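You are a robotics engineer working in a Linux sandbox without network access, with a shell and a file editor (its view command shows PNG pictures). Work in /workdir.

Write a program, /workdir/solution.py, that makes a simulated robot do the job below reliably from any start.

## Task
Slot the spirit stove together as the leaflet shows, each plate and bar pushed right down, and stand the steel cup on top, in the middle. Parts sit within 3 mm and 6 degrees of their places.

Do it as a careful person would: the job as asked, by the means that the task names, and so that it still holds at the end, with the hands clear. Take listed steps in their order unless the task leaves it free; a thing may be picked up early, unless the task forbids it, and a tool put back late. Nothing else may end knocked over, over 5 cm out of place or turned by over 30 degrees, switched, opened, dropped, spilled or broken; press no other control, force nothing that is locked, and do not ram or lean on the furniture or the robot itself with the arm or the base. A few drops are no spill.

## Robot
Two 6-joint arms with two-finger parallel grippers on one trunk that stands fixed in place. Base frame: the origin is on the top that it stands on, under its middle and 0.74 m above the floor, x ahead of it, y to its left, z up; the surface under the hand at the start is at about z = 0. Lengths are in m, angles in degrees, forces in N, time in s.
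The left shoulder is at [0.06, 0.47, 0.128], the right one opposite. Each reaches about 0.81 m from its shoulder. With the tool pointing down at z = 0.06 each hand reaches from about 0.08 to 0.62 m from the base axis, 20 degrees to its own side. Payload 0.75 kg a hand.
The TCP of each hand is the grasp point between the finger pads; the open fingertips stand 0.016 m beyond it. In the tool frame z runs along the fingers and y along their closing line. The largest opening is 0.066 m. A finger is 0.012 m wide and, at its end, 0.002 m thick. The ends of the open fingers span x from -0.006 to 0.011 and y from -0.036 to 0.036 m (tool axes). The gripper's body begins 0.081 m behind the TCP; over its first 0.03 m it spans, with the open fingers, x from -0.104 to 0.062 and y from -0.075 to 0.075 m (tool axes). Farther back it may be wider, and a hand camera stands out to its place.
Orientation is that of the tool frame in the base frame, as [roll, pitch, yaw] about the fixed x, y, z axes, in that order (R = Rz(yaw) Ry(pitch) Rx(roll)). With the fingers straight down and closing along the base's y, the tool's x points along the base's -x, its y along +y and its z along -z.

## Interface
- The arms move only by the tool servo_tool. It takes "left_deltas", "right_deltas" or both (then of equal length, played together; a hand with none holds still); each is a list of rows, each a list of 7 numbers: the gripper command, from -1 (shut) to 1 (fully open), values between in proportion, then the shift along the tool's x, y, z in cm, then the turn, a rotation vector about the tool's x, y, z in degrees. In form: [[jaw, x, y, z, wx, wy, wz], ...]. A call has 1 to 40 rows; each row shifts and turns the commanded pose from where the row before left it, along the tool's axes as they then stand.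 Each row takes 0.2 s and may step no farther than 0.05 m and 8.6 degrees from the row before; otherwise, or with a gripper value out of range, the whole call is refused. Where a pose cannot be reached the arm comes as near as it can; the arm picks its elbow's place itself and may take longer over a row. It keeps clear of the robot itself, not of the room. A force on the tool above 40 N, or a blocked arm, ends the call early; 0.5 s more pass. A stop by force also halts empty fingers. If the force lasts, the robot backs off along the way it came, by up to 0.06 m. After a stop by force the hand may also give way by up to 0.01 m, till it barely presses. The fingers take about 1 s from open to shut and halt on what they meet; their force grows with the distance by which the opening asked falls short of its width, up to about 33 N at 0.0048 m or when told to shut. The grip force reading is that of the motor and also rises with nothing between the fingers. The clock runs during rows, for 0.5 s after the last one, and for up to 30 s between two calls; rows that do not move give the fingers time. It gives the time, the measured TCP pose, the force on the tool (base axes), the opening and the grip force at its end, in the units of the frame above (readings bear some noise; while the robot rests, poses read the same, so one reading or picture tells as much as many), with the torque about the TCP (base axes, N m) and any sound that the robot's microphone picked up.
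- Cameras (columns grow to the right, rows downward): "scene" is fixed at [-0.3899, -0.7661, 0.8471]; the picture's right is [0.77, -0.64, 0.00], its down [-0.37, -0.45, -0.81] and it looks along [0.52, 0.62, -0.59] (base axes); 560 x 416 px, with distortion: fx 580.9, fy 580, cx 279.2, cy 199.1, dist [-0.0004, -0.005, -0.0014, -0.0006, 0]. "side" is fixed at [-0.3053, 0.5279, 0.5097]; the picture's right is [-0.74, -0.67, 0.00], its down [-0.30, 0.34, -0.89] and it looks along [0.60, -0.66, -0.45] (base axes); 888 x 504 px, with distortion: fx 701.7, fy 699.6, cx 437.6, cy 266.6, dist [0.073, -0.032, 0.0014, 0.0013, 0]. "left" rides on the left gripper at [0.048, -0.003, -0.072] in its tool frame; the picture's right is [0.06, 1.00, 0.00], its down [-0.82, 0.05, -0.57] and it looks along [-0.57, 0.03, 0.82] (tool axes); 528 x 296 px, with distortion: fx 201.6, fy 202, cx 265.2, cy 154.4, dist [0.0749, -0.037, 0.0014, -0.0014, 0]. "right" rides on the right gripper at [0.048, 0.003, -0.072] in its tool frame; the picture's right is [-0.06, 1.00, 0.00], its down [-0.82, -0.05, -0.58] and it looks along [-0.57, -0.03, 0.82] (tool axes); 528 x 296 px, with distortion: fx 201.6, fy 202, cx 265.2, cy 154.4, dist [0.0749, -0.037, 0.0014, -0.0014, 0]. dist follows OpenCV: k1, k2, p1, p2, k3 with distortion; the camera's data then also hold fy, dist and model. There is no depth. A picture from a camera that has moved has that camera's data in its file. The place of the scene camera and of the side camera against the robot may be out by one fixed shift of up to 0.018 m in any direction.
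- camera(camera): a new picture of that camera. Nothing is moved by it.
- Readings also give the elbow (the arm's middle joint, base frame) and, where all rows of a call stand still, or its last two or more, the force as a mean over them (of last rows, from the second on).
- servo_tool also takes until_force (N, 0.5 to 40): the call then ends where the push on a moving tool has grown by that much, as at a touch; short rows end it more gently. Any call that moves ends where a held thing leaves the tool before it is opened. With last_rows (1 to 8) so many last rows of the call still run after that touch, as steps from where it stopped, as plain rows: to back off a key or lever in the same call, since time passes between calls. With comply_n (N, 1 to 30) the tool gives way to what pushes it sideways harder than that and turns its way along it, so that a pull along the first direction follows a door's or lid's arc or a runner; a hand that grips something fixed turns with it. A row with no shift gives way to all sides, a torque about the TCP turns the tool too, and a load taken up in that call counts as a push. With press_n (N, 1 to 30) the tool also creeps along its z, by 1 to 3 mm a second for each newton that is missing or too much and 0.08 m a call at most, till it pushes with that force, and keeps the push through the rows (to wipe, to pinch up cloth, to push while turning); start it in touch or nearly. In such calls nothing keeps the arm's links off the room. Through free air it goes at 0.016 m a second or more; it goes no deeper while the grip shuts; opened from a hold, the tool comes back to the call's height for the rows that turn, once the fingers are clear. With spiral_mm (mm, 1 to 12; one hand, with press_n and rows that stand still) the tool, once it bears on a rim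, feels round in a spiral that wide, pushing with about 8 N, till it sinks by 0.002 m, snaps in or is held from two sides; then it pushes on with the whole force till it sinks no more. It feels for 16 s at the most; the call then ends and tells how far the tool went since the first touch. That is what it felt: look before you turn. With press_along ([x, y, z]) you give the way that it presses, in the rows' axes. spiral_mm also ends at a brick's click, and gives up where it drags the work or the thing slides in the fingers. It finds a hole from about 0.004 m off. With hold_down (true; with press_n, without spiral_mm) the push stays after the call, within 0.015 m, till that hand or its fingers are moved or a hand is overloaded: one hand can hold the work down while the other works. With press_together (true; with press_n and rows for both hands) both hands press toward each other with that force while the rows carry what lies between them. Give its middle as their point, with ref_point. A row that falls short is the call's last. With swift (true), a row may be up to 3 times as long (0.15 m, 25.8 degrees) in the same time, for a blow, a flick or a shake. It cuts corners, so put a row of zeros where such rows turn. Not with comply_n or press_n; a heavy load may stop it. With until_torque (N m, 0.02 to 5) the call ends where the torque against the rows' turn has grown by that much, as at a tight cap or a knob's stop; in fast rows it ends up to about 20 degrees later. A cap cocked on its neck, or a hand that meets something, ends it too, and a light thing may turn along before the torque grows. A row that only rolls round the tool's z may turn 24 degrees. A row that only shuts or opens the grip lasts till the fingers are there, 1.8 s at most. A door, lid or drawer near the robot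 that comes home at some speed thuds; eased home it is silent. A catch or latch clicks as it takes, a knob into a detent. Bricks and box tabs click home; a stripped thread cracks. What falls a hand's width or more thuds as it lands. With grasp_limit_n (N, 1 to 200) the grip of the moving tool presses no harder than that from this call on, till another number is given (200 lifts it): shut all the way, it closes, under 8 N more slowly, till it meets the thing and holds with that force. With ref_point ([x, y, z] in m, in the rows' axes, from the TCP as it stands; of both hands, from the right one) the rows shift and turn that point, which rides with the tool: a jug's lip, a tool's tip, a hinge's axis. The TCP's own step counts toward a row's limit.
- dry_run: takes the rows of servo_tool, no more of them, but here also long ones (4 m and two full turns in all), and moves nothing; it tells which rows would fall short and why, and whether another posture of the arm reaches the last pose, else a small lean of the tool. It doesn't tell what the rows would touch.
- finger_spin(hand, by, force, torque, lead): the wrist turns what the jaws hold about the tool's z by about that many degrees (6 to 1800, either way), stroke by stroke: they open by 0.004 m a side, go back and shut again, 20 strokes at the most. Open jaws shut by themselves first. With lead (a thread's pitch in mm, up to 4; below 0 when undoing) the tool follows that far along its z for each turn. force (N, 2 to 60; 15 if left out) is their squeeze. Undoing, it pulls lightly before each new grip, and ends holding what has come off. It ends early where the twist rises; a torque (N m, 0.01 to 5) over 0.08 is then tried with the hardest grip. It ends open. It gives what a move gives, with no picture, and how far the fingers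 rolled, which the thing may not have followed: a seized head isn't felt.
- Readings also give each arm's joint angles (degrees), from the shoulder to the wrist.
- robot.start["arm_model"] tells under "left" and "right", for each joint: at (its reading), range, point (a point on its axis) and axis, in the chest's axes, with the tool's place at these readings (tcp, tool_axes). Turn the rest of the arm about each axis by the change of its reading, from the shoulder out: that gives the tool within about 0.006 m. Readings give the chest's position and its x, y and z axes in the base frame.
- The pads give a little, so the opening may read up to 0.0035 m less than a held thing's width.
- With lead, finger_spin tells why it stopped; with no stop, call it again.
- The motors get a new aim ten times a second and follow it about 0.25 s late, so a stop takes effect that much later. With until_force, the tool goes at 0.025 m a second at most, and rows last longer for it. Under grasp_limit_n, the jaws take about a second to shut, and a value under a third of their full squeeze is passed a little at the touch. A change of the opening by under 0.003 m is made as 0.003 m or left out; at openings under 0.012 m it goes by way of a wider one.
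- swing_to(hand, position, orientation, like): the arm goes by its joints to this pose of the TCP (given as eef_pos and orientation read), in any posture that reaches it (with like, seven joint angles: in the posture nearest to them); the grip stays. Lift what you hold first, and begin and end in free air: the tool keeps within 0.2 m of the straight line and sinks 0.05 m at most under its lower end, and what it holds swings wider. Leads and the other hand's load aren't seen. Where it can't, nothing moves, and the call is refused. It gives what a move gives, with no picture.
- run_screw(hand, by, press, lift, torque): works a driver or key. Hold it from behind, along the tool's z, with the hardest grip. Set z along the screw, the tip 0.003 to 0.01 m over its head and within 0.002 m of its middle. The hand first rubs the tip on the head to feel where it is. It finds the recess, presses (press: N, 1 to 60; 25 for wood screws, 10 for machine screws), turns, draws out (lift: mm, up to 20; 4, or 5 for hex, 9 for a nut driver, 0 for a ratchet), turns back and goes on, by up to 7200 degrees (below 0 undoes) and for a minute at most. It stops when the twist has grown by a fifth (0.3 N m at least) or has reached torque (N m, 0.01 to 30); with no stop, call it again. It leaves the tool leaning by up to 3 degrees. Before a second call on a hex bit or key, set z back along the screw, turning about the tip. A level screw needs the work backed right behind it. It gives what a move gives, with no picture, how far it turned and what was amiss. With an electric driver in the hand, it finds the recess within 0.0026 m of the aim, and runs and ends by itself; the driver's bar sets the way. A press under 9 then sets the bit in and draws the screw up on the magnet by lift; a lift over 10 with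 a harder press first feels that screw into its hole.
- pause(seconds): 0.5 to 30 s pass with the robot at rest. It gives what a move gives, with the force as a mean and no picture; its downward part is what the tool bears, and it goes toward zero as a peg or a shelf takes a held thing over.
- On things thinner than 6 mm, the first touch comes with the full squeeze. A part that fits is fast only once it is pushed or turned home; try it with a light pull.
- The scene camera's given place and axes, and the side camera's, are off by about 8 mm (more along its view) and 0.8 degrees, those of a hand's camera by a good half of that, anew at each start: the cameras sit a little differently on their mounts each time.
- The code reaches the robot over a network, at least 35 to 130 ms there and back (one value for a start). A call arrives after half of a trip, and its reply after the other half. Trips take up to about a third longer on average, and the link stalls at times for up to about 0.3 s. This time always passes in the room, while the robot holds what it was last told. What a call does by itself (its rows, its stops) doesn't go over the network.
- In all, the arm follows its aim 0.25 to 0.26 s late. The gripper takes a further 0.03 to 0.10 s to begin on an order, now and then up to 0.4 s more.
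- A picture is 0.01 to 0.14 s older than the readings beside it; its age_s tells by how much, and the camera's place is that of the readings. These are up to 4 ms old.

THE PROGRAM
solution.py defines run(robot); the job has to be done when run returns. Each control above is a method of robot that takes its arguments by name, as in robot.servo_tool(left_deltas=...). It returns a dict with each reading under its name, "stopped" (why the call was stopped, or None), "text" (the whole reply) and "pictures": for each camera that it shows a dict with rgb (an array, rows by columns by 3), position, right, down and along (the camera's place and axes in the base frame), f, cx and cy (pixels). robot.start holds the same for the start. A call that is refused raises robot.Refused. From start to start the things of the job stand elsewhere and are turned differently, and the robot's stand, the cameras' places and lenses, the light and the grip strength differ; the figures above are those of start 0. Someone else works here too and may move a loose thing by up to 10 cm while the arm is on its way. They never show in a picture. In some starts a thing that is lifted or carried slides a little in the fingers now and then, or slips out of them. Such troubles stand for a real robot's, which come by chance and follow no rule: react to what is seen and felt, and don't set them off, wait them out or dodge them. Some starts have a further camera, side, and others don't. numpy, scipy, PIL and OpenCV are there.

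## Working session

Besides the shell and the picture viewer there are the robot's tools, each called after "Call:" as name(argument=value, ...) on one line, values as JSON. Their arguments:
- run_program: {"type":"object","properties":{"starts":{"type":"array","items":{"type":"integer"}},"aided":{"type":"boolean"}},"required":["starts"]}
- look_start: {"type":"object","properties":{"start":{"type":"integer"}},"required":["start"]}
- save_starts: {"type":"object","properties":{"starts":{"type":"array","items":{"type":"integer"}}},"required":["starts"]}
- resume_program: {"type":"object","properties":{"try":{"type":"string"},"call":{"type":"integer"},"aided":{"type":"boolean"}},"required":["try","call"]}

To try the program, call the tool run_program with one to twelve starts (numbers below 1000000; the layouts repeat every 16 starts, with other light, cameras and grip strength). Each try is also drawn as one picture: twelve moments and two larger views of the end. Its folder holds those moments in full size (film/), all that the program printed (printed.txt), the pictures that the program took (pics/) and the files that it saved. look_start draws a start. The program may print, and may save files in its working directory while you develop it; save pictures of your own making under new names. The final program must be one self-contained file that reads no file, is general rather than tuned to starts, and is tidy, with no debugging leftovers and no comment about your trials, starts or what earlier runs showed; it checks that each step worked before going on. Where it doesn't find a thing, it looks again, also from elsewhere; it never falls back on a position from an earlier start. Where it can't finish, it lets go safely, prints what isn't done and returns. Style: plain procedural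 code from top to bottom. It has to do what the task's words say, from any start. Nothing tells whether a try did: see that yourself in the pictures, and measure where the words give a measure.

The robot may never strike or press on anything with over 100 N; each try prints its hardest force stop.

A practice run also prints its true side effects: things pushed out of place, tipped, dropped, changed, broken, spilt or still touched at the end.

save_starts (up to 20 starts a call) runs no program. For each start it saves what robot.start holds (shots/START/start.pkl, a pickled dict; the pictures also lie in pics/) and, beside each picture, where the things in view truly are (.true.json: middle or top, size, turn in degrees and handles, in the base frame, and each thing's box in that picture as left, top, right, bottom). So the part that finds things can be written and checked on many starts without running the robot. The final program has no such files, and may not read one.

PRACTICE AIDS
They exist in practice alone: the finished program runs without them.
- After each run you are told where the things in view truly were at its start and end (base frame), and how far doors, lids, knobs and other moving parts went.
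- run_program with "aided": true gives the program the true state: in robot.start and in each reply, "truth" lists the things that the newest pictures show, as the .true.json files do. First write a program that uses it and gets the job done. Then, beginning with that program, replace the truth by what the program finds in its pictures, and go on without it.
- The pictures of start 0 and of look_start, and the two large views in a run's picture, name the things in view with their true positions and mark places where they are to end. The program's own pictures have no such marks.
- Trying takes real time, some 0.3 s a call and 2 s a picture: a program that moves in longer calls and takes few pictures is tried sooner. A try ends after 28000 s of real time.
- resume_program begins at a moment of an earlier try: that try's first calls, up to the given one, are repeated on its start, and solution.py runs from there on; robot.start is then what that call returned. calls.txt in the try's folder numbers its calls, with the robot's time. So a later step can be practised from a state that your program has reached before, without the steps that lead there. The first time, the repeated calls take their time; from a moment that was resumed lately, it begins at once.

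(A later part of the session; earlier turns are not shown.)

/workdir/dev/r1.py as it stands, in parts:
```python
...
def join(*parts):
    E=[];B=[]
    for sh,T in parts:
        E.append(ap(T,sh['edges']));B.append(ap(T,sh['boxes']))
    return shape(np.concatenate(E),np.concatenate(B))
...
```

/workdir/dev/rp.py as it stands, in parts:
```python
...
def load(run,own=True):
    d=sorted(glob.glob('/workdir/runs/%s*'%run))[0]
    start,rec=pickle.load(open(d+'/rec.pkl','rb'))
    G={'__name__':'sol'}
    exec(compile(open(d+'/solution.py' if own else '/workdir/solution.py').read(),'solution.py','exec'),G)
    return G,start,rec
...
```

Call:
run_program(starts=[4,7,12,13,14,15], aided=true)

```text
start 4: the program ran to its end; ended at 894 s after 691 calls; force stops 0; side effects: none; picture: runs/021_start4/film.png
truly, at the start (base frame, m): stove pan middle [0.234, 0.063, 0.011], turned 85.0 degrees; side plate middle [0.174, 0.314, 0.05], turned 6.0 degrees; side plate middle [0.209, -0.174, 0.05], turned -5.0 degrees; door plate middle [0.213, -0.124, 0.05], turned -5.0 degrees; vent plate middle [0.169, 0.363, 0.05], turned 6.0 degrees; long pot bar middle [0.179, 0.264, 0.025], turned 6.0 degrees; short pot bar middle [0.217, -0.074, 0.025], turned -5.0 degrees; spirit burner middle [0.351, 0.395, 0.019], turned -177.0 degrees; flame ring middle [0.37, 0.216, 0.008], turned 143.0 degrees; steel cup middle [0.404, 0.024, 0.035], turned -80.0 degrees; plate rest middle [0.213, -0.124, 0.011], turned -95.0 degrees; stove leaflet middle [0.584, 0.088, 0.133], turned -90.0 degrees; plate rest middle [0.174, 0.314, 0.011], turned -84.0 degrees; penlight cell middle [0.215, -0.38, 0.012], turned -90.0 degrees; green flashlight middle [0.33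, -0.435, 0.073], turned -81.0 degrees
truly, at the end (base frame, m): stove pan middle [0.234, 0.063, 0.011], turned 85.0 degrees; side plate middle [0.239, 0.123, 0.044], turned -5.0 degrees; side plate middle [0.23, 0.003, 0.044], turned -5.0 degrees; door plate middle [0.184, 0.067, 0.044], turned 85.0 degrees; vent plate middle [0.285, 0.058, 0.044], turned -95.0 degrees; long pot bar middle [0.235, 0.062, 0.081], turned -95.0 degrees; short pot bar middle [0.234, 0.062, 0.081], turned 175.0 degrees; spirit burner middle [0.235, 0.062, 0.025], turned 132.0 degrees; flame ring middle [0.236, 0.063, 0.044], turned 126.0 degrees; steel cup middle [0.243, 0.05, 0.129], turned -59.0 degrees; green flashlight middle [0.33, -0.435, 0.073], turned -81.0 degrees; yellow flashlight middle [0.34, -0.525, 0.098], turned -112.0 degrees; d cell middle [0.215, -0.469, 0.022], turned -90.0 degrees; penlight cell middle [0.215, -0.42, 0.012], turned -90.0 degrees; d cell middle [0.215, -0.529, 0.022], turned -90.0 degrees; penlight cell middle [0.215, -0.38, 0.012], turned -90.0 degrees
Setback: the flame ring is not where it was
Setback: the door plate does not go down
The stove is put together and the cup stands on it.

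start 7: the program ran to its end; ended at 680 s after 539 calls; force stops 0; side effects: none; picture: runs/021_start7/film.png
truly, at the start (base frame, m): stove pan middle [0.173, 0.013, 0.011], turned 153.0 degrees; side plate middle [0.272, 0.216, 0.05], turned 26.0 degrees; side plate middle [0.285, -0.287, 0.05], turned -3.0 degrees; door plate middle [0.288, -0.238, 0.05], turned -3.0 degrees; vent plate middle [0.25, 0.261, 0.05], turned 26.0 degrees; long pot bar middle [0.294, 0.171, 0.025], turned 26.0 degrees; short pot bar middle [0.29, -0.188, 0.025], turned -3.0 degrees; spirit burner middle [0.362, 0.01, 0.019], turned -23.0 degrees; flame ring middle [0.512, 0.172, 0.008], turned -85.0 degrees; steel cup middle [0.442, -0.102, 0.035], turned -56.0 degrees; plate rest middle [0.272, 0.216, 0.011], turned -64.0 degrees; plate rest middle [0.288, -0.238, 0.011], turned -93.0 degrees; stove leaflet middle [0.636, -0.099, 0.133], turned -93.0 degrees; penlight cell middle [0.265, -0.48, 0.012], turned -90.0 degrees; green flashlight middle [0.38, -0.535, 0.073], turned -81.0 degrees
truly, at the end (base frame, m): stove pan middle [0.173, 0.013, 0.011], turned 153.0 degrees; side plate middle [0.12, 0.042, 0.044], turned -117.0 degrees; side plate middle [0.226, -0.013, 0.044], turned 63.0 degrees; door plate middle [0.15, -0.031, 0.044], turned 153.0 degrees; vent plate middle [0.196, 0.058, 0.044], turned -27.0 degrees; long pot bar middle [0.173, 0.015, 0.081], turned -27.0 degrees; short pot bar middle [0.173, 0.015, 0.081], turned 63.0 degrees; spirit burner middle [0.173, 0.012, 0.025], turned -43.0 degrees; flame ring middle [0.173, 0.012, 0.044], turned -174.0 degrees; steel cup middle [0.186, 0.007, 0.129], turned -31.0 degrees;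 green flashlight middle [0.38, -0.535, 0.073], turned -81.0 degrees; penlight cell middle [0.265, -0.48, 0.012], turned -90.0 degrees; penlight cell middle [0.265, -0.52, 0.012], turned -90.0 degrees; d cell middle [0.265, -0.569, 0.022], turned -90.0 degrees; battery rest middle [0.265, -0.56, 0.004], turned -90.0 degrees; yellow flashlight middle [0.39, -0.625, 0.098], turned -112.0 degrees
The stove is put together and the cup stands on it.

start 12: the program ran to its end; ended at 783 s after 598 calls; force stops 0; side effects: none; picture: runs/021_start12/film.png
truly, at the start (base frame, m): stove pan middle [0.22, 0.091, 0.011], turned 173.0 degrees; side plate middle [0.262, 0.271, 0.05], turned -14.0 degrees; side plate middle [0.312, -0.14, 0.05], turned 22.0 degrees; door plate middle [0.294, -0.094, 0.05], turned 22.0 degrees; vent plate middle [0.275, 0.319, 0.05], turned -14.0 degrees; long pot bar middle [0.25, 0.222, 0.025], turned -14.0 degrees; short pot bar middle [0.275, -0.047, 0.025], turned 22.0 degrees; spirit burner middle [0.464, 0.306, 0.019], turned 87.0 degrees; flame ring middle [0.432, 0.172, 0.008], turned -69.0 degrees; steel cup middle [0.444, 0.045, 0.035], turned -96.0 degrees; plate rest middle [0.294, -0.094, 0.011], turned -68.0 degrees; plate rest middle [0.262, 0.271, 0.011], turned -104.0 degrees; stove leaflet middle [0.646, 0.07, 0.133], turned -93.0 degrees; penlight cell middle [0.265, -0.38, 0.012], turned -90.0 degrees; green flashlight middle [0.38, -0.435, 0.073], turned -81.0 degrees; penlight cell middle [0.265, -0.42, 0.012], turned -90.0 degrees
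truly, at the end (base frame, m): stove pan middle [0.221, 0.09, 0.011], turned 173.0 degrees; side plate middle [0.28, 0.084, 0.044], turned -97.0 degrees; side plate middle [0.161, 0.098, 0.044], turned 83.0 degrees; door plate middle [0.215, 0.041, 0.044], turned 173.0 degrees; vent plate middle [0.227, 0.141, 0.044], turned -7.0 degrees; long pot bar middle [0.221, 0.092, 0.081], turned -7.0 degrees; short pot bar middle [0.222, 0.091, 0.081], turned 83.0 degrees; spirit burner middle [0.22, 0.09, 0.025], turned 17.0 degrees; flame ring middle [0.221, 0.091, 0.044], turned -48.0 degrees; steel cup middle [0.229, 0.079, 0.129], turned -55.0 degrees; green flashlight middle [0.38, -0.435, 0.073], turned -81.0 degrees; d cell middle [0.265, -0.469, 0.022], turned -90.0 degrees; yellow flashlight middle [0.39, -0.525, 0.098], turned -112.0 degrees; penlight cell middle [0.265, -0.42, 0.012], turned -90.0 degrees; penlight cell middle [0.265, -0.38, 0.012], turned -90.0 degrees; d cell middle [0.265, -0.529, 0.022], turned -90.0 degrees
Setback: the long bar does not go down
The stove is put together and the cup stands on it.

start 13: the program ran to its end; ended at 626 s after 529 calls; force stops 0; side effects: none; picture: runs/021_start13/film.png
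truly, at the start (base frame, m): stove pan middle [0.177, 0.231, 0.011], turned -148.0 degrees; side plate middle [0.289, 0.437, 0.05], turned -2.0 degrees; side plate middle [0.237, -0.023, 0.05], turned 36.0 degrees; door plate middle [0.207, 0.017, 0.05], turned 36.0 degrees; vent plate middle [0.291, 0.487, 0.05], turned -2.0 degrees; long pot bar middle [0.288, 0.387, 0.025], turned -2.0 degrees; short pot bar middle [0.178, 0.057, 0.025], turned 36.0 degrees; spirit burner middle [0.407, 0.407, 0.019], turned 82.0 degrees; flame ring middle [0.365, 0.276, 0.008], turned -102.0 degrees; steel cup middle [0.388, 0.138, 0.035], turned -41.0 degrees; plate rest middle [0.207, 0.017, 0.011], turned -54.0 degrees; penlight cell middle [0.215, -0.23, 0.012], turned -90.0 degrees; plate rest middle [0.289, 0.437, 0.011], turned -92.0 degrees; green flashlight middle [0.33, -0.285, 0.073], turned -81.0 degrees; penlight cell middle [0.215, -0.27, 0.012], turned -90.0 degrees; d cell middle [0.215, -0.319, 0.022], turned -90.0 degrees
truly, at the end (base frame, m): stove pan middle [0.177, 0.231, 0.011], turned -148.0 degrees; side plate middle [0.228, 0.264, 0.044], turned -58.0 degrees; side plate middle [0.126, 0.2, 0.044], turned 122.0 degrees; door plate middle [0.151, 0.274, 0.044], turned 32.0 degrees; vent plate middle [0.204, 0.189, 0.044], turned -148.0 degrees; long pot bar middle [0.177, 0.231, 0.081], turned -148.0 degrees; short pot bar middle [0.177, 0.232, 0.081], turned 122.0 degrees; spirit burner middle [0.177, 0.231, 0.025], turned 86.0 degrees; flame ring middle [0.178, 0.23, 0.044], turned -146.0 degrees; steel cup middle [0.183, 0.219, 0.129], turned -67.0 degrees; yellow flashlight middle [0.34, -0.375, 0.098], turned -112.0 degrees; d cell middle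 [0.215, -0.379, 0.022], turned -90.0 degrees; green flashlight middle [0.33, -0.285, 0.073], turned -81.0 degrees; plate rest middle [0.289, 0.437, 0.011], turned -92.0 degrees; d cell middle [0.215, -0.319, 0.022], turned -90.0 degrees; battery rest middle [0.215, -0.31, 0.004], turned -90.0 degrees
The stove is put together and the cup stands on it.

start 14: the program ran to its end; ended at 607 s after 479 calls; force stops 0; side effects: none; picture: runs/021_start14/film.png
truly, at the start (base frame, m): stove pan middle [0.22, 0.101, 0.011], turned -59.0 degrees; side plate middle [0.171, 0.302, 0.05], turned -5.0 degrees; side plate middle [0.164, -0.197, 0.05], turned -12.0 degrees; door plate middle [0.174, -0.148, 0.05], turned -12.0 degrees; vent plate middle [0.176, 0.351, 0.05], turned -5.0 degrees; long pot bar middle [0.167, 0.252, 0.025], turned -5.0 degrees; short pot bar middle [0.185, -0.099, 0.025], turned -12.0 degrees; spirit burner middle [0.331, 0.385, 0.019], turned 84.0 degrees; flame ring middle [0.421, 0.085, 0.008], turned 94.0 degrees; steel cup middle [0.403, -0.079, 0.035], turned 31.0 degrees; stove leaflet middle [0.602, 0.151, 0.133], turned -90.0 degrees; plate rest middle [0.174, -0.148, 0.011], turned -102.0 degrees; plate rest middle [0.171, 0.302, 0.011], turned -95.0 degrees; penlight cell middle [0.215, -0.38, 0.012], turned -90.0 degrees; green flashlight middle [0.33, -0.435, 0.073], turned -81.0 degrees; penlight cell middle [0.215, -0.42, 0.012], turned -90.0 degrees
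truly, at the end (base frame, m): stove pan middle [0.223, 0.1, 0.011], turned -61.0 degrees; side plate middle [0.194, 0.153, 0.044], turned -151.0 degrees; side plate middle [0.252, 0.048, 0.044], turned 29.0 degrees; door plate middle [0.179, 0.076, 0.044], turned 119.0 degrees; vent plate middle [0.267, 0.124, 0.044], turned -61.0 degrees; long pot bar middle [0.223, 0.1, 0.081], turned -61.0 degrees; short pot bar middle [0.117, -0.013, 0.002], turned -9.0 degrees; spirit burner middle [0.222, 0.099, 0.025], turned 40.0 degrees; flame ring middle [0.222, 0.099, 0.044], turned 165.0 degrees; steel cup middle [0.403, -0.079, 0.035], turned 31.0 degrees; green flashlight middle [0.33, -0.435, 0.073], turned -81.0 degrees; yellow flashlight middle [0.34, -0.525, 0.098], turned -112.0 degrees; d cell middle [0.215, -0.469, 0.022], turned -90.0 degrees; penlight cell middle [0.215, -0.42, 0.012], turned -90.0 degrees; d cell middle [0.215, -0.529, 0.022], turned -90.0 degrees; penlight cell middle [0.215, -0.38, 0.012], turned -90.0 degrees
Setback: the short bar has slipped from the right hand
Setback: the short bar is lost
Setback: the short bar is lost
Setback: the short bar is lost
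Setback: the short bar is lost
Setback: the short bar is lost
Setback: the short bar is lost
Setback: the short bar is lost
Setback: the short bar is lost
Setback: the short bar is lost
Setback: the short bar is lost
Setback: the short bar is lost
Setback: the short bar is lost
Not done: short bar, cup

start 15: the program ran to its end; ended at 789 s after 637 calls; force stops 0; side effects: none; picture: runs/021_start15/film.png
truly, at the start (base frame, m): stove pan middle [0.232, 0.173, 0.011], turned 87.0 degrees; side plate middle [0.281, 0.395, 0.05], turned 14.0 degrees; side plate middle [0.302, -0.159, 0.05], turned 14.0 degrees; door plate middle [0.29, -0.111, 0.05], turned 14.0 degrees; vent plate middle [0.269, 0.443, 0.05], turned 14.0 degrees; long pot bar middle [0.293, 0.346, 0.025], turned 14.0 degrees; short pot bar middle [0.277, -0.062, 0.025], turned 14.0 degrees; spirit burner middle [0.455, 0.38, 0.019], turned 112.0 degrees; flame ring middle [0.472, 0.241, 0.008], turned 18.0 degrees; steel cup middle [0.396, 0.072, 0.035], turned 87.0 degrees; plate rest middle [0.29, -0.111, 0.011], turned -76.0 degrees; plate rest middle [0.281, 0.395, 0.011], turned -76.0 degrees; stove leaflet middle [0.634, 0.064, 0.133], turned -88.0 degrees; penlight cell middle [0.265, -0.33, 0.012], turned -90.0 degrees; penlight cell middle [0.265, -0.37, 0.012], turned -90.0 degrees; green flashlight middle [0.38, -0.385, 0.073], turned -81.0 degrees
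truly, at the end (base frame, m): stove pan middle [0.232, 0.173, 0.011], turned 88.0 degrees; side plate middle [0.231, 0.114, 0.044], turned -3.0 degrees; side plate middle [0.236, 0.233, 0.044], turned 177.0 degrees; door plate middle [0.184, 0.176, 0.044], turned 88.0 degrees; vent plate middle [0.284, 0.171, 0.044], turned -92.0 degrees; long pot bar middle [0.233, 0.174, 0.081], turned -93.0 degrees; short pot bar middle [0.234, 0.174, 0.081], turned 177.0 degrees; spirit burner middle [0.233, 0.173, 0.025], turned -133.0 degrees; flame ring middle [0.233, 0.172, 0.044], turned 16.0 degrees; steel cup middle [0.234, 0.187, 0.129], turned 87.0 degrees; yellow flashlight middle [0.39, -0.475, 0.098], turned -112.0 degrees; green flashlight middle [0.38, -0.385, 0.073], turned -81.0 degrees; d cell middle [0.265, -0.419, 0.022], turned -90.0 degrees; d cell middle [0.265, -0.479, 0.022], turned -90.0 degrees; plate rest middle [0.28, 0.396, 0.011], turned -76.0 degrees; penlight cell middle [0.265, -0.37, 0.012], turned -90.0 degrees
Setback: the burner is not where it was
Setback: the vent plate does not go down
The stove is put together and the cup stands on it.
```

```bash
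cd /workdir && export OMP_NUM_THREADS=1 OPENBLAS_NUM_THREADS=1; python3 dev/score.py 021; python3 dev/cup.py 021_start4 021_start7 021_start12 021_start13 021_start15; grep -n "plan short bar" -A45 runs/021_start14/log.txt | cut -c1-170 | head -70
```

```text
021_start12 598 calls OK   burner 1.0, ring 1.0, side 1.4, side 0.8, vent 1.4, door 0.6, long 2.0, short 1.4, cup 0.5 setbacks 1
021_start13 529 calls OK   burner 0.0, ring 1.4, side 1.2, side 0.8, vent 0.6, door 0.8, long 0.0, short 1.0, cup 1.0 setbacks 0
021_start14 479 calls FAIL burner 1.4, ring 1.4, side 0.5, side 0.5, vent 0.4, door 0.4, long 0.0, short 173.9/t90, cup 267.8 setbacks 13
021_start15 637 calls OK   burner 1.0, ring 1.4, side 1.5, side 1.9, vent 2.0, door 2.3, long 1.4, short 2.2, cup 1.3 setbacks 2
021_start4 691 calls OK   burner 1.4, ring 2.0, side 0.3, side 1.3, vent 1.4, door 0.4, long 1.4, short 1.0, cup 2.0 setbacks 2
021_start7 539 calls OK   burner 1.0, ring 1.0, side 1.8, side 1.3, vent 0.5/t2, door 0.6, long 2.0, short 2.0, cup 1.6 setbacks 0
start4 [166.3 -26.1]@-41 [0.8 -1. ]@16 [0.8 -1. ]@15 [0.8 -1. ]@11 [0.8 0. ]@11 [0.8 0. ]@10 [1.8 -1. ]@7 [1.8 -1. ]@4 [1.8 -1. ]@2 [1.8 -1. ]@0 OPEN believed |0.9|
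start7 [-0.  2.2]@10 [-0.  2.2]@10 [1. 2.2]@10 [1. 3.2]@7 [1. 2.2]@2 [1. 3.2]@1 [1. 2.2]@1 [1. 1.2]@0 OPEN believed |0.5|
start12 [-0. -0.5]@18 [-0. -0.5]@17 [-0.  0.5]@16 [-0. -0.5]@12 [-0.  0.5]@11 [-0. -0.5]@6 [-0. -0.5]@3 [-0.  0.5]@0 [-0.  0.5]@0 OPEN believed |0.3|
start13 [1.5 -1.1]@17 [1.5 -0.1]@17 [1.5 -0.1]@16 [1.5 -0.1]@10 [1.5 -0.1]@9 [1.5 0.9]@5 [1.5 0.9]@3 [0.5 0.9]@0 [0.5 -0.1]@0 OPEN believed |0.5|
start15 [162. -117.]@-40 [1. -1.]@16 [1. 0.]@16 [1. 0.]@12 [1. 0.]@11 [0. 0.]@10 [1. 0.]@6 [0. 0.]@4 [0. 0.]@2 [0. 0.]@1 [0.3 0. ]@1 [1.3 0. ]@0 OPEN believed |0.2|
845:448  564.9 plan short bar cost 1.6 right right [-19.   0.  15.]/22
846-448  564.9 > take short bar
847-450  572.2   travel right q [ 86.6  10.  101.4 -19.4  72.1 106. ] at [153.4 -95.9 120. ] err [-1.1  2.8  4. ]
848-452  573.3     fit right/second rack share 0.72 len 3206 tw [-0.1 -0.   0.3  0.6  0.8 -0.1] chi 0
849-453  575.3     steer right z 75.9 err [-1.2  0.6  1.3] rot [0.3 0.1 0.2] Fz 5.6 w 26.0
850-455  576.4     fit right/second rack share 0.75 len 3787 tw [-0.1  0.1  0.   0.8 -0.2  0.4] chi 2
851-456  578.0     nudge right [  0.4   0.7 -10.3] got [ 1.1  1.9 -9.8] rot [0.1 0.  0.1] z 66.3 Fz 6.6 w 26.0
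852-457  579.0     nudge right [-0.2 -0.4 -8.4] got [ 0.1 -0.6 -7.4] rot [-0.  0. -0.] z 58.9 Fz 5.6 w 26.0
853-458  580.0     nudge right [ -0.3  -0.2 -10.5] got [ -0.1   0.  -12.3] rot [-0.   0.   0.1] z 46.6 Fz 6.3 w 26.0
854-459  580.8     nudge right [-0.2 -0.2 -3.7] got [-0.   0.1 -3. ] rot [-0.  0.  0.] z 43.6 Fz 5.7 w 26.0
855-460  582.0   jaws right 0 -> 1.8
856-461  582.8       TRUE short pot bar [ 184. -100.   28.] P [-131.1 -156. ] yaw -12.0 tilt 0 [14. 41.]
857-461  582.8     steer right z 48.1 err [-0.2 -0.4 -2.5] rot [-0.6  0.2  0. ] Fz -7.0 w 1.8
858-462  583.8       TRUE short pot bar [ 185. -100.   40.] P [-130.2 -156.5] yaw -12.0 tilt 1 [27. 53.]
859-462  583.8     steer right z 58.1 err [0.1 0.4 0.3] rot [0.1 0.1 0. ] Fz -7.1 w 1.8
860-463  585.2       TRUE short pot bar [ 186. -102.   74.] P [-130.3 -158.7] yaw -13.0 tilt 0 [60. 87.]
861-463  585.2     steer right z 93.1 err [ 1.2 -1.8 -1.3] rot [-0.1 -0.2 -0.6] Fz -9.7 w 1.8
862:463  585.2 plan short bar cost 0.1 right right [-17.9   0.   15.2]/22
863-463  585.2 > set_down right short bar pan
864-464  587.4       TRUE short pot bar [117. -13.   2.] P [-147.5  -47.4] yaw -9.0 tilt 90 [0. 3.]
865-464  587.4 STOPPED stopped in row 6 (right hand): the held thing left the tool; the commanded pose is now the measured one
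866-464  587.4 SETBACK the short bar has slipped from the right hand
867-464  587.4 > recover
868-465  588.5 > note_fall short bar
869-466  589.7   jaws right 23.0 -> 22.9
870-466  589.7 > lift_clear left
871-466  589.7 > lift_clear right
872-466  589.7 > look_again short bar
873-466  589.7 SETBACK the short bar is lost
874-466  589.7 > recover
875-467  590.8 > lift_clear left
876-467  590.8 > lift_clear right
877-467  590.8 > look_again short bar
878-467  590.8 SETBACK the short bar is lost
879-467  590.8 > recover
880-468  591.8 > lift_clear left
881-468  591.8 > lift_clear right
882-468  591.8 > look_again short bar
883-468  591.8 SETBACK the short bar is lost
884-468  591.8 > recover
885-469  592.9 > lift_clear left
886-469  592.9 > lift_clear right
887-469  592.9 > look_again short bar
888-469  592.9 SETBACK the short bar is lost
889-469  592.9 > recover
890-470  594.0 > lift_clear left
891-470  594.0 > lift_clear right
892-470  594.0 > look_again short bar
893-470  594.0 SETBACK the short bar is lost
894-470  594.0 > recover
895-471  595.1 > lift_clear left
896-471  595.1 > lift_clear right
897-471  595.1 > look_again short bar
898-471  595.1 SETBACK the short bar is lost
899-471  595.1 > recover
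900-472  596.1 > lift_clear left
901-472  596.1 > lift_clear right
902-472  596.1 > look_again short bar
903-472  596.1 SETBACK the short bar is lost
904-472  596.1 > recover
905-473  597.2 > lift_clear left
906-473  597.2 > lift_clear right
907-473  597.2 > look_again short bar
```

View /workdir/runs/021_start14/film.png

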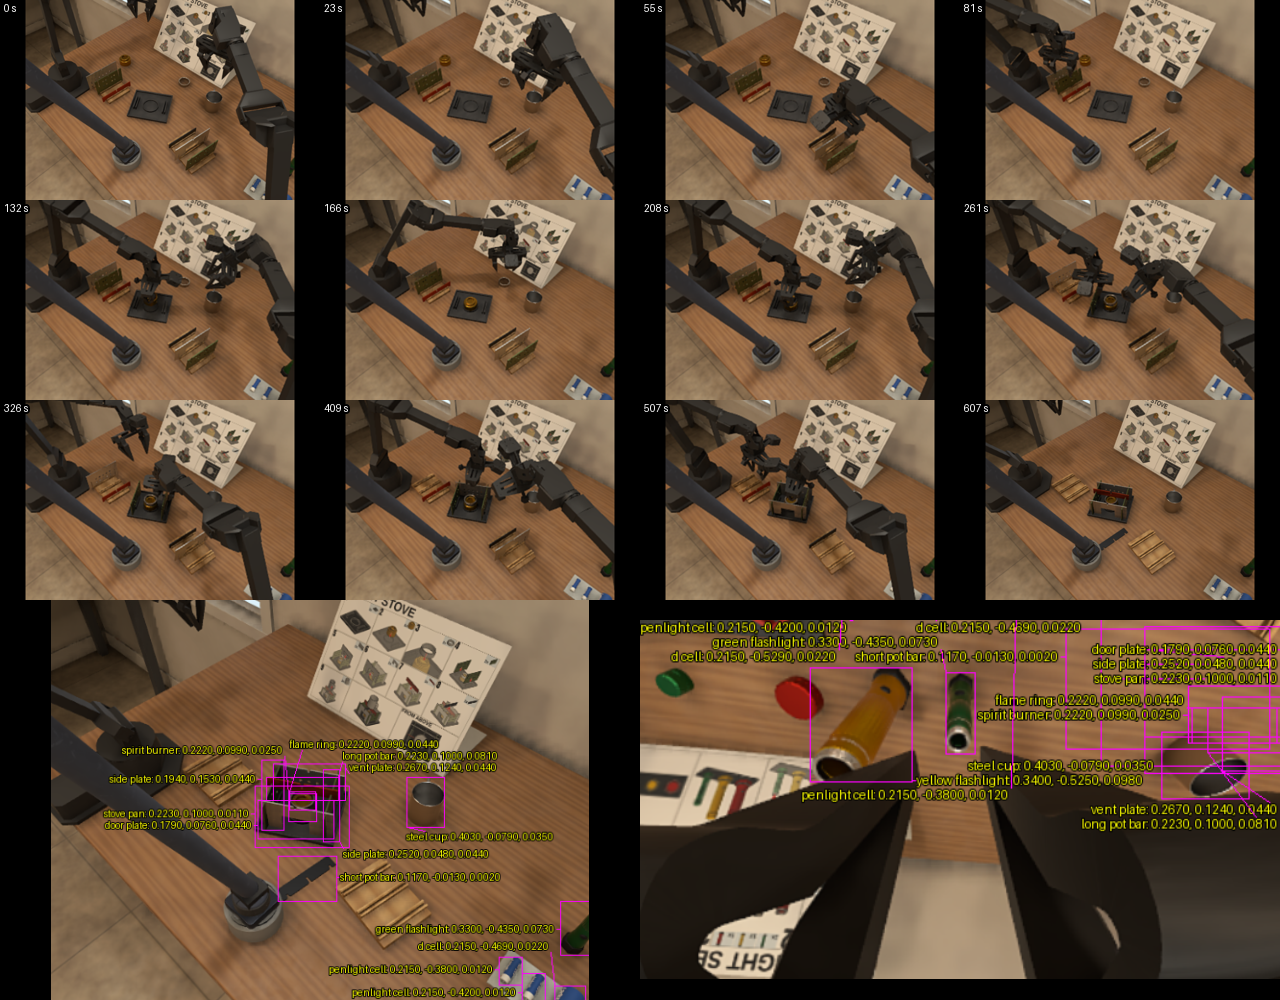

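```bash
cd /workdir && export OMP_NUM_THREADS=1 OPENBLAS_NUM_THREADS=1; python3 - <<'E'
import pickle,numpy as np
np.set_printoptions(precision=1,suppress=True,linewidth=200)
st,rec=pickle.load(open('runs/021_start14/rec.pkl','rb'))
for i in(459,462,463):
    n,k,o=rec[i]
    print(i+1,n,[np.array(v) for v in k.values()])
    print('\n'.join(l for l in o['text'].split('\n') if not l.startswith('left'))[:900])
    print([ (k,v) for k,v in o.items() if 'sound' in k])
E
grep -l "slipped" runs/*/log.txt runs/*/printed.txt 2>/dev/null
```

```text
460 servo_tool [array([[-1.,  0.,  0.,  0.,  0.,  0.,  0.]])]
time: 582.0
right_eef_pos: [0.1545, -0.0938, 0.0416]
right_orientation: [178.7, 18.7, 167.0]
right_force: [-0.3, -1.6, 6.1]
right_mean force: [-0.25, 2.41, 6.47]
right_wrist_torque: [-0.03, 0.18, -0.04]
right_width: 0.0018
right_gripper_force: 33.1
right_joint angles: [85.4, 16.0, 0.0, 108.4, -21.9, 59.0, 110.0]
right_elbow: [0.071, -0.3312, 0.4]
right joints allow a turn about the tool's z of: [60.0, -280.0]
chest position: [0.0, 0.0, 0.1278]
chest axes: [[1.0, 0.0, 0.0], [0.0, 1.0, 0.0], [0.0, 0.0, 1.0]]
[]
463 servo_tool [array([[-1. , -0.3,  0. , -0.8,  0. , -0. , -0.1],
       [-1. , -0.3,  0. , -0.8,  0. , -0. , -0.1],
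       [-1. , -0.3,  0. , -0.8,  0. , -0. , -0.1],
       [-1. , -0.3,  0. , -0.8,  0. , -0. , -0.1]])]
time: 585.2
right_eef_pos: [0.1553, -0.0956, 0.0902]
right_orientation: [178.8, 18.8, 166.8]
right_force: [0.9, -1.5, -9.7]
right_wrist_torque: [0.34, -0.07, 0.13]
right_width: 0.0018
right_gripper_force: 33.0
right_joint angles: [85.3, 11.2, 0.0, 104.8, -20.4, 67.0, 106.8]
right_elbow: [0.07, -0.354, 0.411]
right joints allow a turn about the tool's z of: [60.0, -280.0]
chest position: [0.0, 0.0, 0.1278]
chest axes: [[1.0, 0.0, 0.0], [0.0, 1.0, 0.0], [0.0, 0.0, 1.0]]
[]
464 servo_tool [array([[-1. ,  0.1,  0.9,  0.4,  0.8,  0. , -2. ],
       [-1. , -0.4,  1.9, -1.2, -1.3,  0.4, -3.4],
       [-1. , -0.8,  2.8, -1.9, -2.1,  0.5, -5.4],
       [-1. , -1.1,  2.6, -1.9, -2.3,  0.3, -5.7],
       [-1. , -1.5,  2.4, -2. , -2.5,  0.1, -6.2],
       [-1. , -1.7,  2.1, -2.1, -2.7, -0.3, -6.8],
       [-1. , -1.8,  1.6, -2. , -2.7, -0.7, -6.9],
       [-1. , -1.2,  1.2, -0.2, -1.7, -0.7, -4.6],
       [-1. , -0.1,  1.1,  3.2, -0.1, -0.5,  0.2],
       [-1. ,  0.2,  0.7,  2.2, -0. ,  0. , -0. ],
       [-1. ,  0.1,  0.3,  1.1, -0. ,  0. , -0. ]])]
time: 587.4
right_eef_pos: [0.1789, 0.0201, 0.1952]
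right_orientation: [176.9, 18.2, -164.8]
right_force: [1.3, 3.7, 1.9]
right_wrist_torque: [0.17, 0.07, 0.08]
right_width: 0.0
right_gripper_force: 26.5
right_joint angles: [82.4, 21.9, 0.0, 68.0, -15.7, 80.3, 68.0]
right_elbow: [0.0818, -0.3038, 0.3839]
right joints allow a turn about the tool's z of: [100.0, -240.0]
chest position: [0.0, 0.0, 0.1278]
chest axes: [[1.0, 0.0, 0.0], [0.0, 1.0, 0.0], [0.0, 0.0, 1.0]]
stopped in row 6 (right hand): the held thing left the tool; the commanded pose is now the measured one
[]
runs/021_start14/log.txt
runs/021_start14/printed.txt
```

```bash
cd /workdir; ls -l --time-style=full-iso runs/021_*/log.txt | cut -c30-; L=runs/021_start4/log.txt; n=$(grep -n "SETBACK the door" $L | cut -d: -f1); m=$(grep -n "> set_down .* door" $L | head -1 | cut -d: -f1); sed -n "$m,${n}p" $L | cut -c1-150 | grep -v "fit .*/pan"
```

```text
47 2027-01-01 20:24:10.606124832 +0000 runs/021_start12/log.txt
09 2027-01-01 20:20:13.385025049 +0000 runs/021_start13/log.txt
69 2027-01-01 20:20:16.836012757 +0000 runs/021_start14/log.txt
02 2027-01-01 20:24:07.007089228 +0000 runs/021_start15/log.txt
47 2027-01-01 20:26:48.248787417 +0000 runs/021_start4/log.txt
82 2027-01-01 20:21:34.612018007 +0000 runs/021_start7/log.txt
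415  540.8 > set_down right door plate pan
416  544.7       TRUE door plate [186.  69. 173.] P [48.3 -1.8] yaw 85.0 tilt 0 [134. 211.]
416  544.7   travel right q [75.1 33.5 46.   5.6 88.4 -9.9] at [186.   68.4 208.7] err [1.2 0.6 5.6]
417  546.0       TRUE door plate [184.  68. 136.] P [50.2 -0.6] yaw 86.0 tilt 1 [ 96. 175.]
417  546.0     steer right z 183.1 err [ -0.7   0.7 -11.1] rot [-1.   0.2  0. ] Fz 6.9 w 2.7
417  546.0 > go_and_watch door plate
418  550.1   travel left q [-113.2  -29.9  137.8   46.    61.1  -84.8] at [ 83.2 192.2 182.9] err [ 5.7  0.2 -2. ]
420  551.3     fit left/door plate share 0.71 len 693 tw [ 0.   0.2  0.2  1.   0.9 -0.4] chi 1
421  553.5       TRUE door plate [184.  68. 137.] P [50.2 -0.6] yaw 86.0 tilt 1 [ 97. 176.]
422  553.5       TRUE door plate [184.  67. 137.] P [50.2  0.4] yaw 86.0 tilt 1 [ 97. 176.]
423  555.2       TRUE door plate [185.  68. 135.] P [49.2 -0.7] yaw 86.0 tilt 0 [ 97. 173.]
423  555.2     steer right z 171.7 err [-0.4  1.5 -0.6] rot [-0.1 -0.   0.3] Fz 6.3 w 2.7
425  556.3     fit left/door plate share 0.71 len 694 tw [-0.1  0.1 -0.2  0.8  0.7 -0.2] chi 3
428  560.1       TRUE door plate [185.  67. 129.] P [49.2  0.3] yaw 86.0 tilt 0 [ 91. 167.]
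428  560.1     nudge right [ 0.5 -0.9 -5.4] got [-0. -0. -6.] rot [-0.  -0.   0.1] z 165.3 Fz 6.5 w 2.7
430  561.3     fit left/door plate share 0.74 len 686 tw [ 0.1 -0.1  0.1  0.1  0.3  0.3] chi 1
433  565.0       TRUE door plate [185.  68. 129.] P [49.2 -0.7] yaw 86.0 tilt 0 [ 90. 167.]
433  565.0     nudge right [ 0.3  0.1 -4.9] got [ 0.5  0.6 -0.7] rot [ 0.3 -0.1  0.1] z 165.1 Fz 5.7 w 2.7
433  565.0 > push_home right door plate pan
434  565.8       TRUE door plate [185.  67. 122.] P [49.2  0.3] yaw 86.0 tilt 0 [ 84. 161.]
434  565.8     nudge right [-0.  -0.4 -3. ] got [ 0.2 -0.8 -6.2] rot [-0.2  0.   0.1] z 158.9 Fz 4.9 w 2.7
435  566.7       TRUE door plate [185.  67. 120.] P [49.2  0.3] yaw 86.0 tilt 0 [ 81. 158.]
435  566.7     nudge right [-0.  -0.1 -3. ] got [-0.  -0.1 -2.8] rot [-0.  0.  0.] z 156.1 Fz 5.4 w 2.7
436  567.5       TRUE door plate [186.  67. 118.] P [48.2  0.2] yaw 86.0 tilt 0 [ 80. 157.]
436  567.5     nudge right [-0.  -0.1 -3. ] got [ 0.1  0.4 -1.3] rot [ 0.1 -0.  -0.1] z 154.8 Fz 5.4 w 2.7
437  568.4       TRUE side plate [228.   4.  44.] P [ 0.8 59.3] yaw -4.0 tilt 1 [ 6. 82.]
437  568.4       TRUE door plate [186.  68. 116.] P [48.3 -0.8] yaw 86.0 tilt 0 [ 77. 154.]
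437  568.4     nudge right [-0.  -0.2 -3. ] got [ 0.1  0.2 -2.8] rot [ 0.1 -0.   0. ] z 152.0 Fz 5.2 w 2.7
438  569.3       TRUE door plate [185.  67. 112.] P [49.2  0.3] yaw 86.0 tilt 0 [ 74. 151.]
438  569.3     nudge right [-0.1 -0.3 -3. ] got [-0.3 -0.3 -3.4] rot [ 0.   0.1 -0. ] z 148.5 Fz 5.2 w 2.7
439  570.6       TRUE door plate [185.  67. 105.] P [49.2  0.3] yaw 86.0 tilt 0 [ 66. 143.]
439  570.6     nudge right [ 0.1 -0.3 -8. ] got [-0.2 -0.5 -7.3] rot [0.  0.1 0.1] z 141.2 Fz 5.4 w 2.7
440  571.6       TRUE door plate [185.  67.  99.] P [49.2  0.3] yaw 86.0 tilt 1 [ 61. 138.]
440  571.6     nudge right [ 0.2 -0.1 -8. ] got [ 0.3  0.  -5.6] rot [ 0.1 -0.1 -0.1] z 135.6 Fz 4.3 w 2.7
441  572.7       TRUE door plate [186.  66.  92.] P [48.1  1.2] yaw 86.0 tilt 1 [ 53. 131.]
441  572.7     nudge right [ 0.  -0.2 -8. ] got [ 0.1 -0.6 -7.2] rot [0.1 0.  0.2] z 128.4 Fz 3.9 w 2.7
442  573.5       TRUE door plate [186.  66.  89.] P [48.1  1.2] yaw 86.0 tilt 1 [ 50. 128.]
442  573.5     nudge right [ 0.  -0.1 -3. ] got [ 0.2 -0.1 -3. ] rot [ 0.1 -0.  -0.1] z 125.4 Fz 4.0 w 2.7
443  574.4       TRUE door plate [186.  66.  87.] P [48.1  1.2] yaw 86.0 tilt 1 [ 48. 126.]
443  574.4     nudge right [-0.  -0.1 -3. ] got [-0.   0.4 -2.2] rot [ 0.1 -0.   0. ] z 123.2 Fz 2.8 w 2.7
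444  575.2       TRUE door plate [186.  66.  85.] P [48.1  1.2] yaw 86.0 tilt 1 [ 46. 124.]
444  575.2     nudge right [-0.  -0.2 -3. ] got [-0.1 -0.6 -2.2] rot [-0.  0.  0.] z 121.0 Fz 2.9 w 2.7
445  576.1       TRUE door plate [186.  66.  82.] P [48.1  1.2] yaw 86.0 tilt 1 [ 43. 121.]
445  576.1       TRUE vent plate [284.  59.  44.] P [-50.2  -0.4] yaw -95.0 tilt 1 [ 6. 82.]
445  576.1     nudge right [-0. -0. -3.] got [-0.  -0.  -2.6] rot [ 0.1 -0.   0. ] z 118.4 Fz 4.9 w 2.7
446  576.9       TRUE door plate [186.  67.  81.] P [48.2  0.2] yaw 86.0 tilt 0 [ 43. 120.]
446  576.9     nudge right [ 0.  -0.1 -3. ] got [-0.4  1.  -0.8] rot [ 0.4 -0.   0. ] z 117.6 Fz 6.9 w 2.7
447  577.8       TRUE door plate [185.  67.  81.] P [49.2  0.3] yaw 86.0 tilt 1 [ 42. 120.]
447  577.8     nudge right [ 0.1 -0.5 -3. ] got [ 0.1  0.1 -0.5] rot [ 0.4 -0.1  0.1] z 117.1 Fz 8.3 w 2.7
448  578.6       TRUE door plate [185.  67.  80.] P [49.2  0.3] yaw 86.0 tilt 2 [ 40. 120.]
448  578.6     nudge right [ 0.  0. -3.] got [ 0.2  0.6 -0.7] rot [ 0.4 -0.   0. ] z 116.3 Fz 8.8 w 2.7
449  579.5     nudge right [ 0.  0. -3.] got [ 0.1  0.1 -0.2] rot [ 0.3 -0.   0. ] z 116.1 Fz 9.1 w 2.7
450  580.4       TRUE door plate [186.  68.  79.] P [48.3 -0.8] yaw 86.0 tilt 2 [ 39. 120.]
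450  580.4     nudge right [ 0.  0. -3.] got [-0.2  0.7 -0.5] rot [ 0.3 -0.1  0. ] z 115.6 Fz 11.8 w 2.7
451  581.2       TRUE door plate [186.  68.  79.] P [48.3 -0.8] yaw 86.0 tilt 3 [ 37. 120.]
451  581.2     nudge right [ 0.  0. -3.] got [ 0.1  0.6 -0.8] rot [ 0.3 -0.   0. ] z 114.8 Fz 11.2 w 2.7
452  582.1       TRUE side plate [228.   4.  44.] P [ 0.8 59.3] yaw -4.0 tilt 2 [ 6. 82.]
452  582.1       TRUE door plate [186.  69.  78.] P [48.3 -1.8] yaw 86.0 tilt 3 [ 36. 120.]
452  582.1     nudge right [ 0.  0. -3.] got [-0.1  0.7 -0.6] rot [ 0.4 -0.   0. ] z 114.2 Fz 13.0 w 2.7
453  582.9     nudge right [ 0.  0. -3.] got [-0.   0.3 -0.2] rot [ 0.2 -0.   0. ] z 114.0 Fz 13.8 w 2.7
454  583.8       TRUE side plate [228.   4.  44.] P [ 0.8 59.3] yaw -5.0 tilt 2 [ 6. 82.]
454  583.8     nudge right [ 0.  0. -3.] got [-0.1  0.1 -0.2] rot [ 0.4 -0.1  0. ] z 113.8 Fz 15.3 w 2.7
455  584.6       TRUE door plate [186.  70.  78.] P [48.4 -2.8] yaw 86.0 tilt 4 [ 35. 120.]
455  584.6       TRUE vent plate [284.  59.  44.] P [-50.2  -0.4] yaw -95.0 tilt 2 [ 6. 82.]
455  584.6     nudge right [ 0.  0. -3.] got [ 0.1  0.3 -0.2] rot [ 0.2 -0.   0. ] z 113.6 Fz 17.7 w 2.7
456  585.7     nudge right [0.  0.  6.7] got [-0.2 -0.5  0.3] rot [-0.1  0.  -0. ] z 113.9 Fz 2.7 w 2.7
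457  586.8       TRUE door plate [185.  69.  78.] P [49.3 -1.7] yaw 86.0 tilt 3 [ 36. 120.]
458  586.8     fit left/door plate share 0.72 len 537 tw [-0.1  7.1  0.  -6.4  0.2  1.2] chi 317
458  586.8   offset door plate [ 5.7 30.7]
459  588.6     nudge right [ 0.2 -0.5 -3. ] got [-0.2 -0.2  0.1] rot [-0.1  0.1  0. ] z 114.2 Fz 11.7 w 2.7
460  589.5     nudge right [-0.  0. -3.] got [ 0.1  0.6 -0.5] rot [ 0.3 -0.1  0. ] z 113.7 Fz 13.9 w 2.7
461  590.3       TRUE door plate [186.  70.  77.] P [48.4 -2.8] yaw 86.0 tilt 4 [ 35. 120.]
461  590.3     nudge right [-0.  0. -3.] got [ 0.2  0.6 -0.4] rot [ 0.2 -0.   0. ] z 113.3 Fz 16.4 w 2.7
462  591.2       TRUE side plate [228.   5.  44.] P [ 0.9 58.3] yaw -5.0 tilt 3 [ 6. 83.]
462  591.2     nudge right [-0.  0. -3.] got [-0.1  0.8 -0.7] rot [ 0.3 -0.1  0. ] z 112.6 Fz 19.3 w 2.7
463  592.3     nudge right [0. 0. 7.] got [-0.1 -0.2  0.1] rot [-0.1  0.  -0. ] z 112.7 Fz 7.4 w 2.7
464  593.4       TRUE side plate [228.   5.  44.] P [ 0.9 58.3] yaw -5.0 tilt 2 [ 6. 83.]
464  593.4       TRUE door plate [185.  70.  77.] P [49.4 -2.7] yaw 86.0 tilt 4 [ 34. 120.]
465  593.4     fit left/door plate share 0.68 len 577 tw [-0.   1.3 -0.3 -1.2 -0.1  0.4] chi 9
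465  593.4   offset door plate [ 7.1 29.3]
466  611.5       TRUE side plate [239. 124.  44.] P [  0.3 -61.2] yaw -5.0 tilt 2 [ 6. 82.]
466  611.5       TRUE side plate [229.   5.  44.] P [-0.1 58.2] yaw -5.0 tilt 3 [ 6. 82.]
466  611.5       TRUE door plate [185.  71.  77.] P [49.5 -3.7] yaw 86.0 tilt 5 [ 33. 121.]
466  611.5       TRUE vent plate [284.  60.  45.] P [-50.1  -1.4] yaw -95.0 tilt 1 [ 6. 84.]
467  612.5       TRUE side plate [239. 124.  44.] P [  0.3 -61.2] yaw -5.0 tilt 3 [ 6. 82.]
467  612.5       TRUE side plate [229.   5.  44.] P [-0.1 58.2] yaw -5.0 tilt 4 [ 6. 82.]
467  612.5       TRUE door plate [186.  72.  76.] P [48.6 -4.8] yaw 86.0 tilt 5 [ 31. 121.]
467  612.5     nudge right [-0.  0. -3.] got [ 0.5  0.9 -1.1] rot [ 0.4 -0.  -0.6] z 110.2 Fz 26.0 w 2.7
468  613.5       TRUE door plate [186.  71.  77.] P [48.5 -3.8] yaw 86.0 tilt 5 [ 33. 121.]
468  613.5     nudge right [ 0.  0. 10.] got [-0.2 -1.   0.7] rot [-0.6 -0.1 -0.1] z 110.9 Fz 6.4 w 2.7
470  614.7     fit left/door plate share 0.69 len 578 tw [-0.   1.4 -0.1 -0.9 -0.2  1. ] chi 14
470  614.7   offset door plate [ 7.6 27.7]
470  614.7 SETBACK the door plate does not go down
```

```bash
cd /workdir; L=runs/021_start12/log.txt; n=$(grep -n "SETBACK the long" $L | cut -d: -f1); m=$(grep -n "> set_down .* long" $L | head -1 | cut -d: -f1); grep "TRUE.*plate\|SET " $L | head -400 | awk '$1<455' | tac | awk '!s[$4 $5 substr($7,1,3)]++' | head -8| cut -c1-150; sed -n "$m,${n}p" $L | cut -c1-150 | grep -v "fit .*/pan"
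```

```text
441  577.9       TRUE vent plate [226. 141.  44.] P [-51.4  -0.3] yaw -7.0 tilt 0 [ 6. 82.]
440  576.6       TRUE vent plate [226. 140.  44.] P [-50.4  -0.1] yaw -7.0 tilt 0 [ 6. 82.]
440  576.6       TRUE side plate [160.  98.  44.] P [ -0.6 -60.5] yaw 83.0 tilt 1 [ 6. 82.]
440  576.6       TRUE side plate [279.  83.  44.] P [-0.2 59.4] yaw -97.0 tilt 1 [ 6. 82.]
434  570.6       TRUE door plate [215.  41.  44.] P [49.2  1. ] yaw 173.0 tilt 1 [ 6. 82.]
391  513.7 SET door plate [-0.3 -0.1 -0.5  0.2 -0.5  0.2]
384  506.6       TRUE door plate [214.  42.  44.] P [48.4 -0.1] yaw 173.0 tilt 1 [ 6. 82.]
375  497.8       TRUE door plate [214.  40.  44.] P [50.4  0.1] yaw 173.0 tilt 1 [ 6. 82.]
405  534.3 > set_down left long bar pan
406  539.6       TRUE long pot bar [251. 222.  76.] P [-134.8   14.7] yaw -14.0 tilt 1 [63. 90.]
407  542.1       TRUE long pot bar [220.  92. 140.] P [-2.  -0.2] yaw -7.0 tilt 1 [126. 153.]
407  542.1   travel left q [-64.6  13.2  86.1  -0.3  79.9 -59. ] at [241.3  89.1 154.9] err [-0.1  0.8 -3.1]
408  543.1       TRUE long pot bar [221.  89. 123.] P [0.9 1.1] yaw -7.0 tilt 0 [110. 137.]
408  543.1     steer left z 138.0 err [ 0.6 -1.8  0.9] rot [-0.2 -0.3  0.1] Fz 6.7 w 2.0
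408  543.1 > go_and_watch long bar
409  547.8       TRUE long pot bar [221.  90. 122.] P [-0.1  1. ] yaw -6.0 tilt 0 [109. 135.]
409  547.8   travel right q [ 91.6   3.9 104.4 -44.3  44.9  67.9] at [144.7  -2.8 176.2] err [ 1.1 -2.5 -9.3]
410  548.9       TRUE long pot bar [221.  90. 121.] P [-0.1  1. ] yaw -6.0 tilt 0 [108. 135.]
411  548.9     fit right/long bar share 0.81 len 388 tw [ 2.6 -0.7 -1.9  2.2  4.8 -1.8] chi 12
414  552.8       TRUE long pot bar [220.  89. 111.] P [1.  0.1] yaw -6.0 tilt 2 [ 97. 124.]
414  552.8     steer left z 125.9 err [-0.4 -1.2 -0.1] rot [-0.  -0.  -0.2] Fz 2.2 w 2.0
416  553.9     fit right/long bar share 0.75 len 450 tw [-0.8 -0.1  0.1  0.4  0.6 -1.1] chi 5
418  556.2       TRUE long pot bar [220.  90. 111.] P [0. 0.] yaw -6.0 tilt 2 [ 97. 124.]
419  557.6       TRUE long pot bar [220.  89. 109.] P [1.  0.1] yaw -6.0 tilt 3 [ 95. 122.]
419  557.6     nudge left [ 0.1  0.3 -4.8] got [ 0.3 -0.3 -1.7] rot [-0.3 -0.2 -0. ] z 123.6 Fz 2.8 w 2.0
420  558.7       TRUE long pot bar [220.  89. 108.] P [1.  0.1] yaw -6.0 tilt 3 [ 95. 122.]
421  558.7     fit right/long bar share 0.76 len 449 tw [-0.4 -0.1 -0.1  0.5  0.4 -0.4] chi 1
424  562.3       TRUE long pot bar [221.  90. 102.] P [-0.1  1. ] yaw -5.0 tilt 1 [ 88. 115.]
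424  562.3     steer left z 115.5 err [0.6 1.1 0.9] rot [-0.2 -0.1  0.3] Fz -4.2 w 2.0
424  562.3 > push_home left long bar pan
425  563.1       TRUE long pot bar [221.  89. 100.] P [0.9 1.1] yaw -5.0 tilt 1 [ 87. 113.]
425  563.1     nudge left [-0.3 -0.5 -3. ] got [ 0.4 -1.  -1.7] rot [ 0.  0. -0.] z 114.7 Fz 1.2 w 2.0
426  563.9       TRUE long pot bar [221.  88.  99.] P [1.9 1.2] yaw -5.0 tilt 2 [ 86. 113.]
426  563.9     nudge left [-0.3 -0.1 -3. ] got [ 0.3 -1.4 -0.5] rot [-0.3 -0.1 -0. ] z 114.2 Fz 3.9 w 2.0
427  564.8       TRUE long pot bar [221.  86.  98.] P [3.8 1.5] yaw -5.0 tilt 2 [ 85. 111.]
427  564.8     nudge left [-0.4  0.3 -3. ] got [-0.4 -1.6 -1.4] rot [-0.1 -0.1 -0. ] z 112.8 Fz 5.6 w 2.0
428  565.6       TRUE long pot bar [221.  87.  95.] P [2.9 1.4] yaw -5.0 tilt 2 [ 82. 108.]
428  565.6     nudge left [-0.3  0.8 -3. ] got [-0.1  0.9 -3.1] rot [ 0.  0. -0.] z 109.7 Fz 6.3 w 2.0
429  566.4       TRUE long pot bar [220.  88.  92.] P [2.  0.2] yaw -5.0 tilt 2 [ 78. 105.]
429  566.4     nudge left [-0.3  0.7 -3. ] got [-0.6  0.8 -3.2] rot [-0.  -0.1 -0. ] z 106.5 Fz 5.7 w 2.0
430  567.3       TRUE long pot bar [220.  88.  89.] P [2.  0.2] yaw -5.0 tilt 2 [ 76. 102.]
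430  567.3     nudge left [-0.2  0.5 -3. ] got [-0.2  0.4 -2.7] rot [ 0.  0. -0.] z 103.8 Fz 5.4 w 2.0
431  568.1       TRUE long pot bar [220.  88.  87.] P [2.  0.2] yaw -5.0 tilt 2 [ 73. 101.]
431  568.1     nudge left [-0.1  0.4 -3. ] got [-0.1  0.3 -2.2] rot [-0.1  0.  -0. ] z 101.6 Fz 9.4 w 2.0
432  569.0       TRUE door plate [214.  41.  44.] P [49.4  0. ] yaw 173.0 tilt 1 [ 6. 82.]
432  569.0       TRUE long pot bar [220.  88.  85.] P [2.  0.2] yaw -5.0 tilt 3 [ 69. 102.]
432  569.0     nudge left [-0.   0.3 -3. ] got [-0.1  0.  -2.5] rot [-0.1 -0.1 -0. ] z 99.1 Fz 7.9 w 2.0
433  569.8       TRUE long pot bar [221.  88.  85.] P [1.9 1.2] yaw -5.0 tilt 4 [ 67. 102.]
433  569.8     nudge left [-0.   0.3 -3. ] got [ 1.2 -0.1 -1. ] rot [-0.2 -0.1  0.1] z 98.1 Fz 14.3 w 2.0
434  570.6       TRUE door plate [215.  41.  44.] P [49.2  1. ] yaw 173.0 tilt 1 [ 6. 82.]
434  570.6       TRUE long pot bar [222.  88.  85.] P [1.7 2.2] yaw -5.0 tilt 4 [ 67. 102.]
434  570.6     nudge left [ 0. -0. -3.] got [ 1.2 -0.2 -0.1] rot [-0.2 -0.3 -0. ] z 98.0 Fz 19.1 w 2.0
435  571.5       TRUE side plate [281.  83.  44.] P [-0.5 61.4] yaw -97.0 tilt 2 [ 6. 82.]
435  571.5       TRUE side plate [162.  98.  44.] P [ -0.9 -58.5] yaw 83.0 tilt 2 [ 6. 82.]
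435  571.5     nudge left [ 0. -0. -3.] got [ 0.4 -0.   0.2] rot [-0.2 -0.1 -0. ] z 98.1 Fz 21.2 w 2.0
436  572.5     nudge left [0. 0. 6.] got [0. 0. 0.] rot [ 0.  0. -0.] z 98.1 Fz 12.1 w 2.0
438  573.7     fit right/long bar share 0.67 len 383 tw [-2.2  2.9 -1.4  2.   3.8 -1.5] chi 105
438  573.7   offset long bar [ 8.7 -2.6]
438  573.7 SETBACK the long bar does not go down
```

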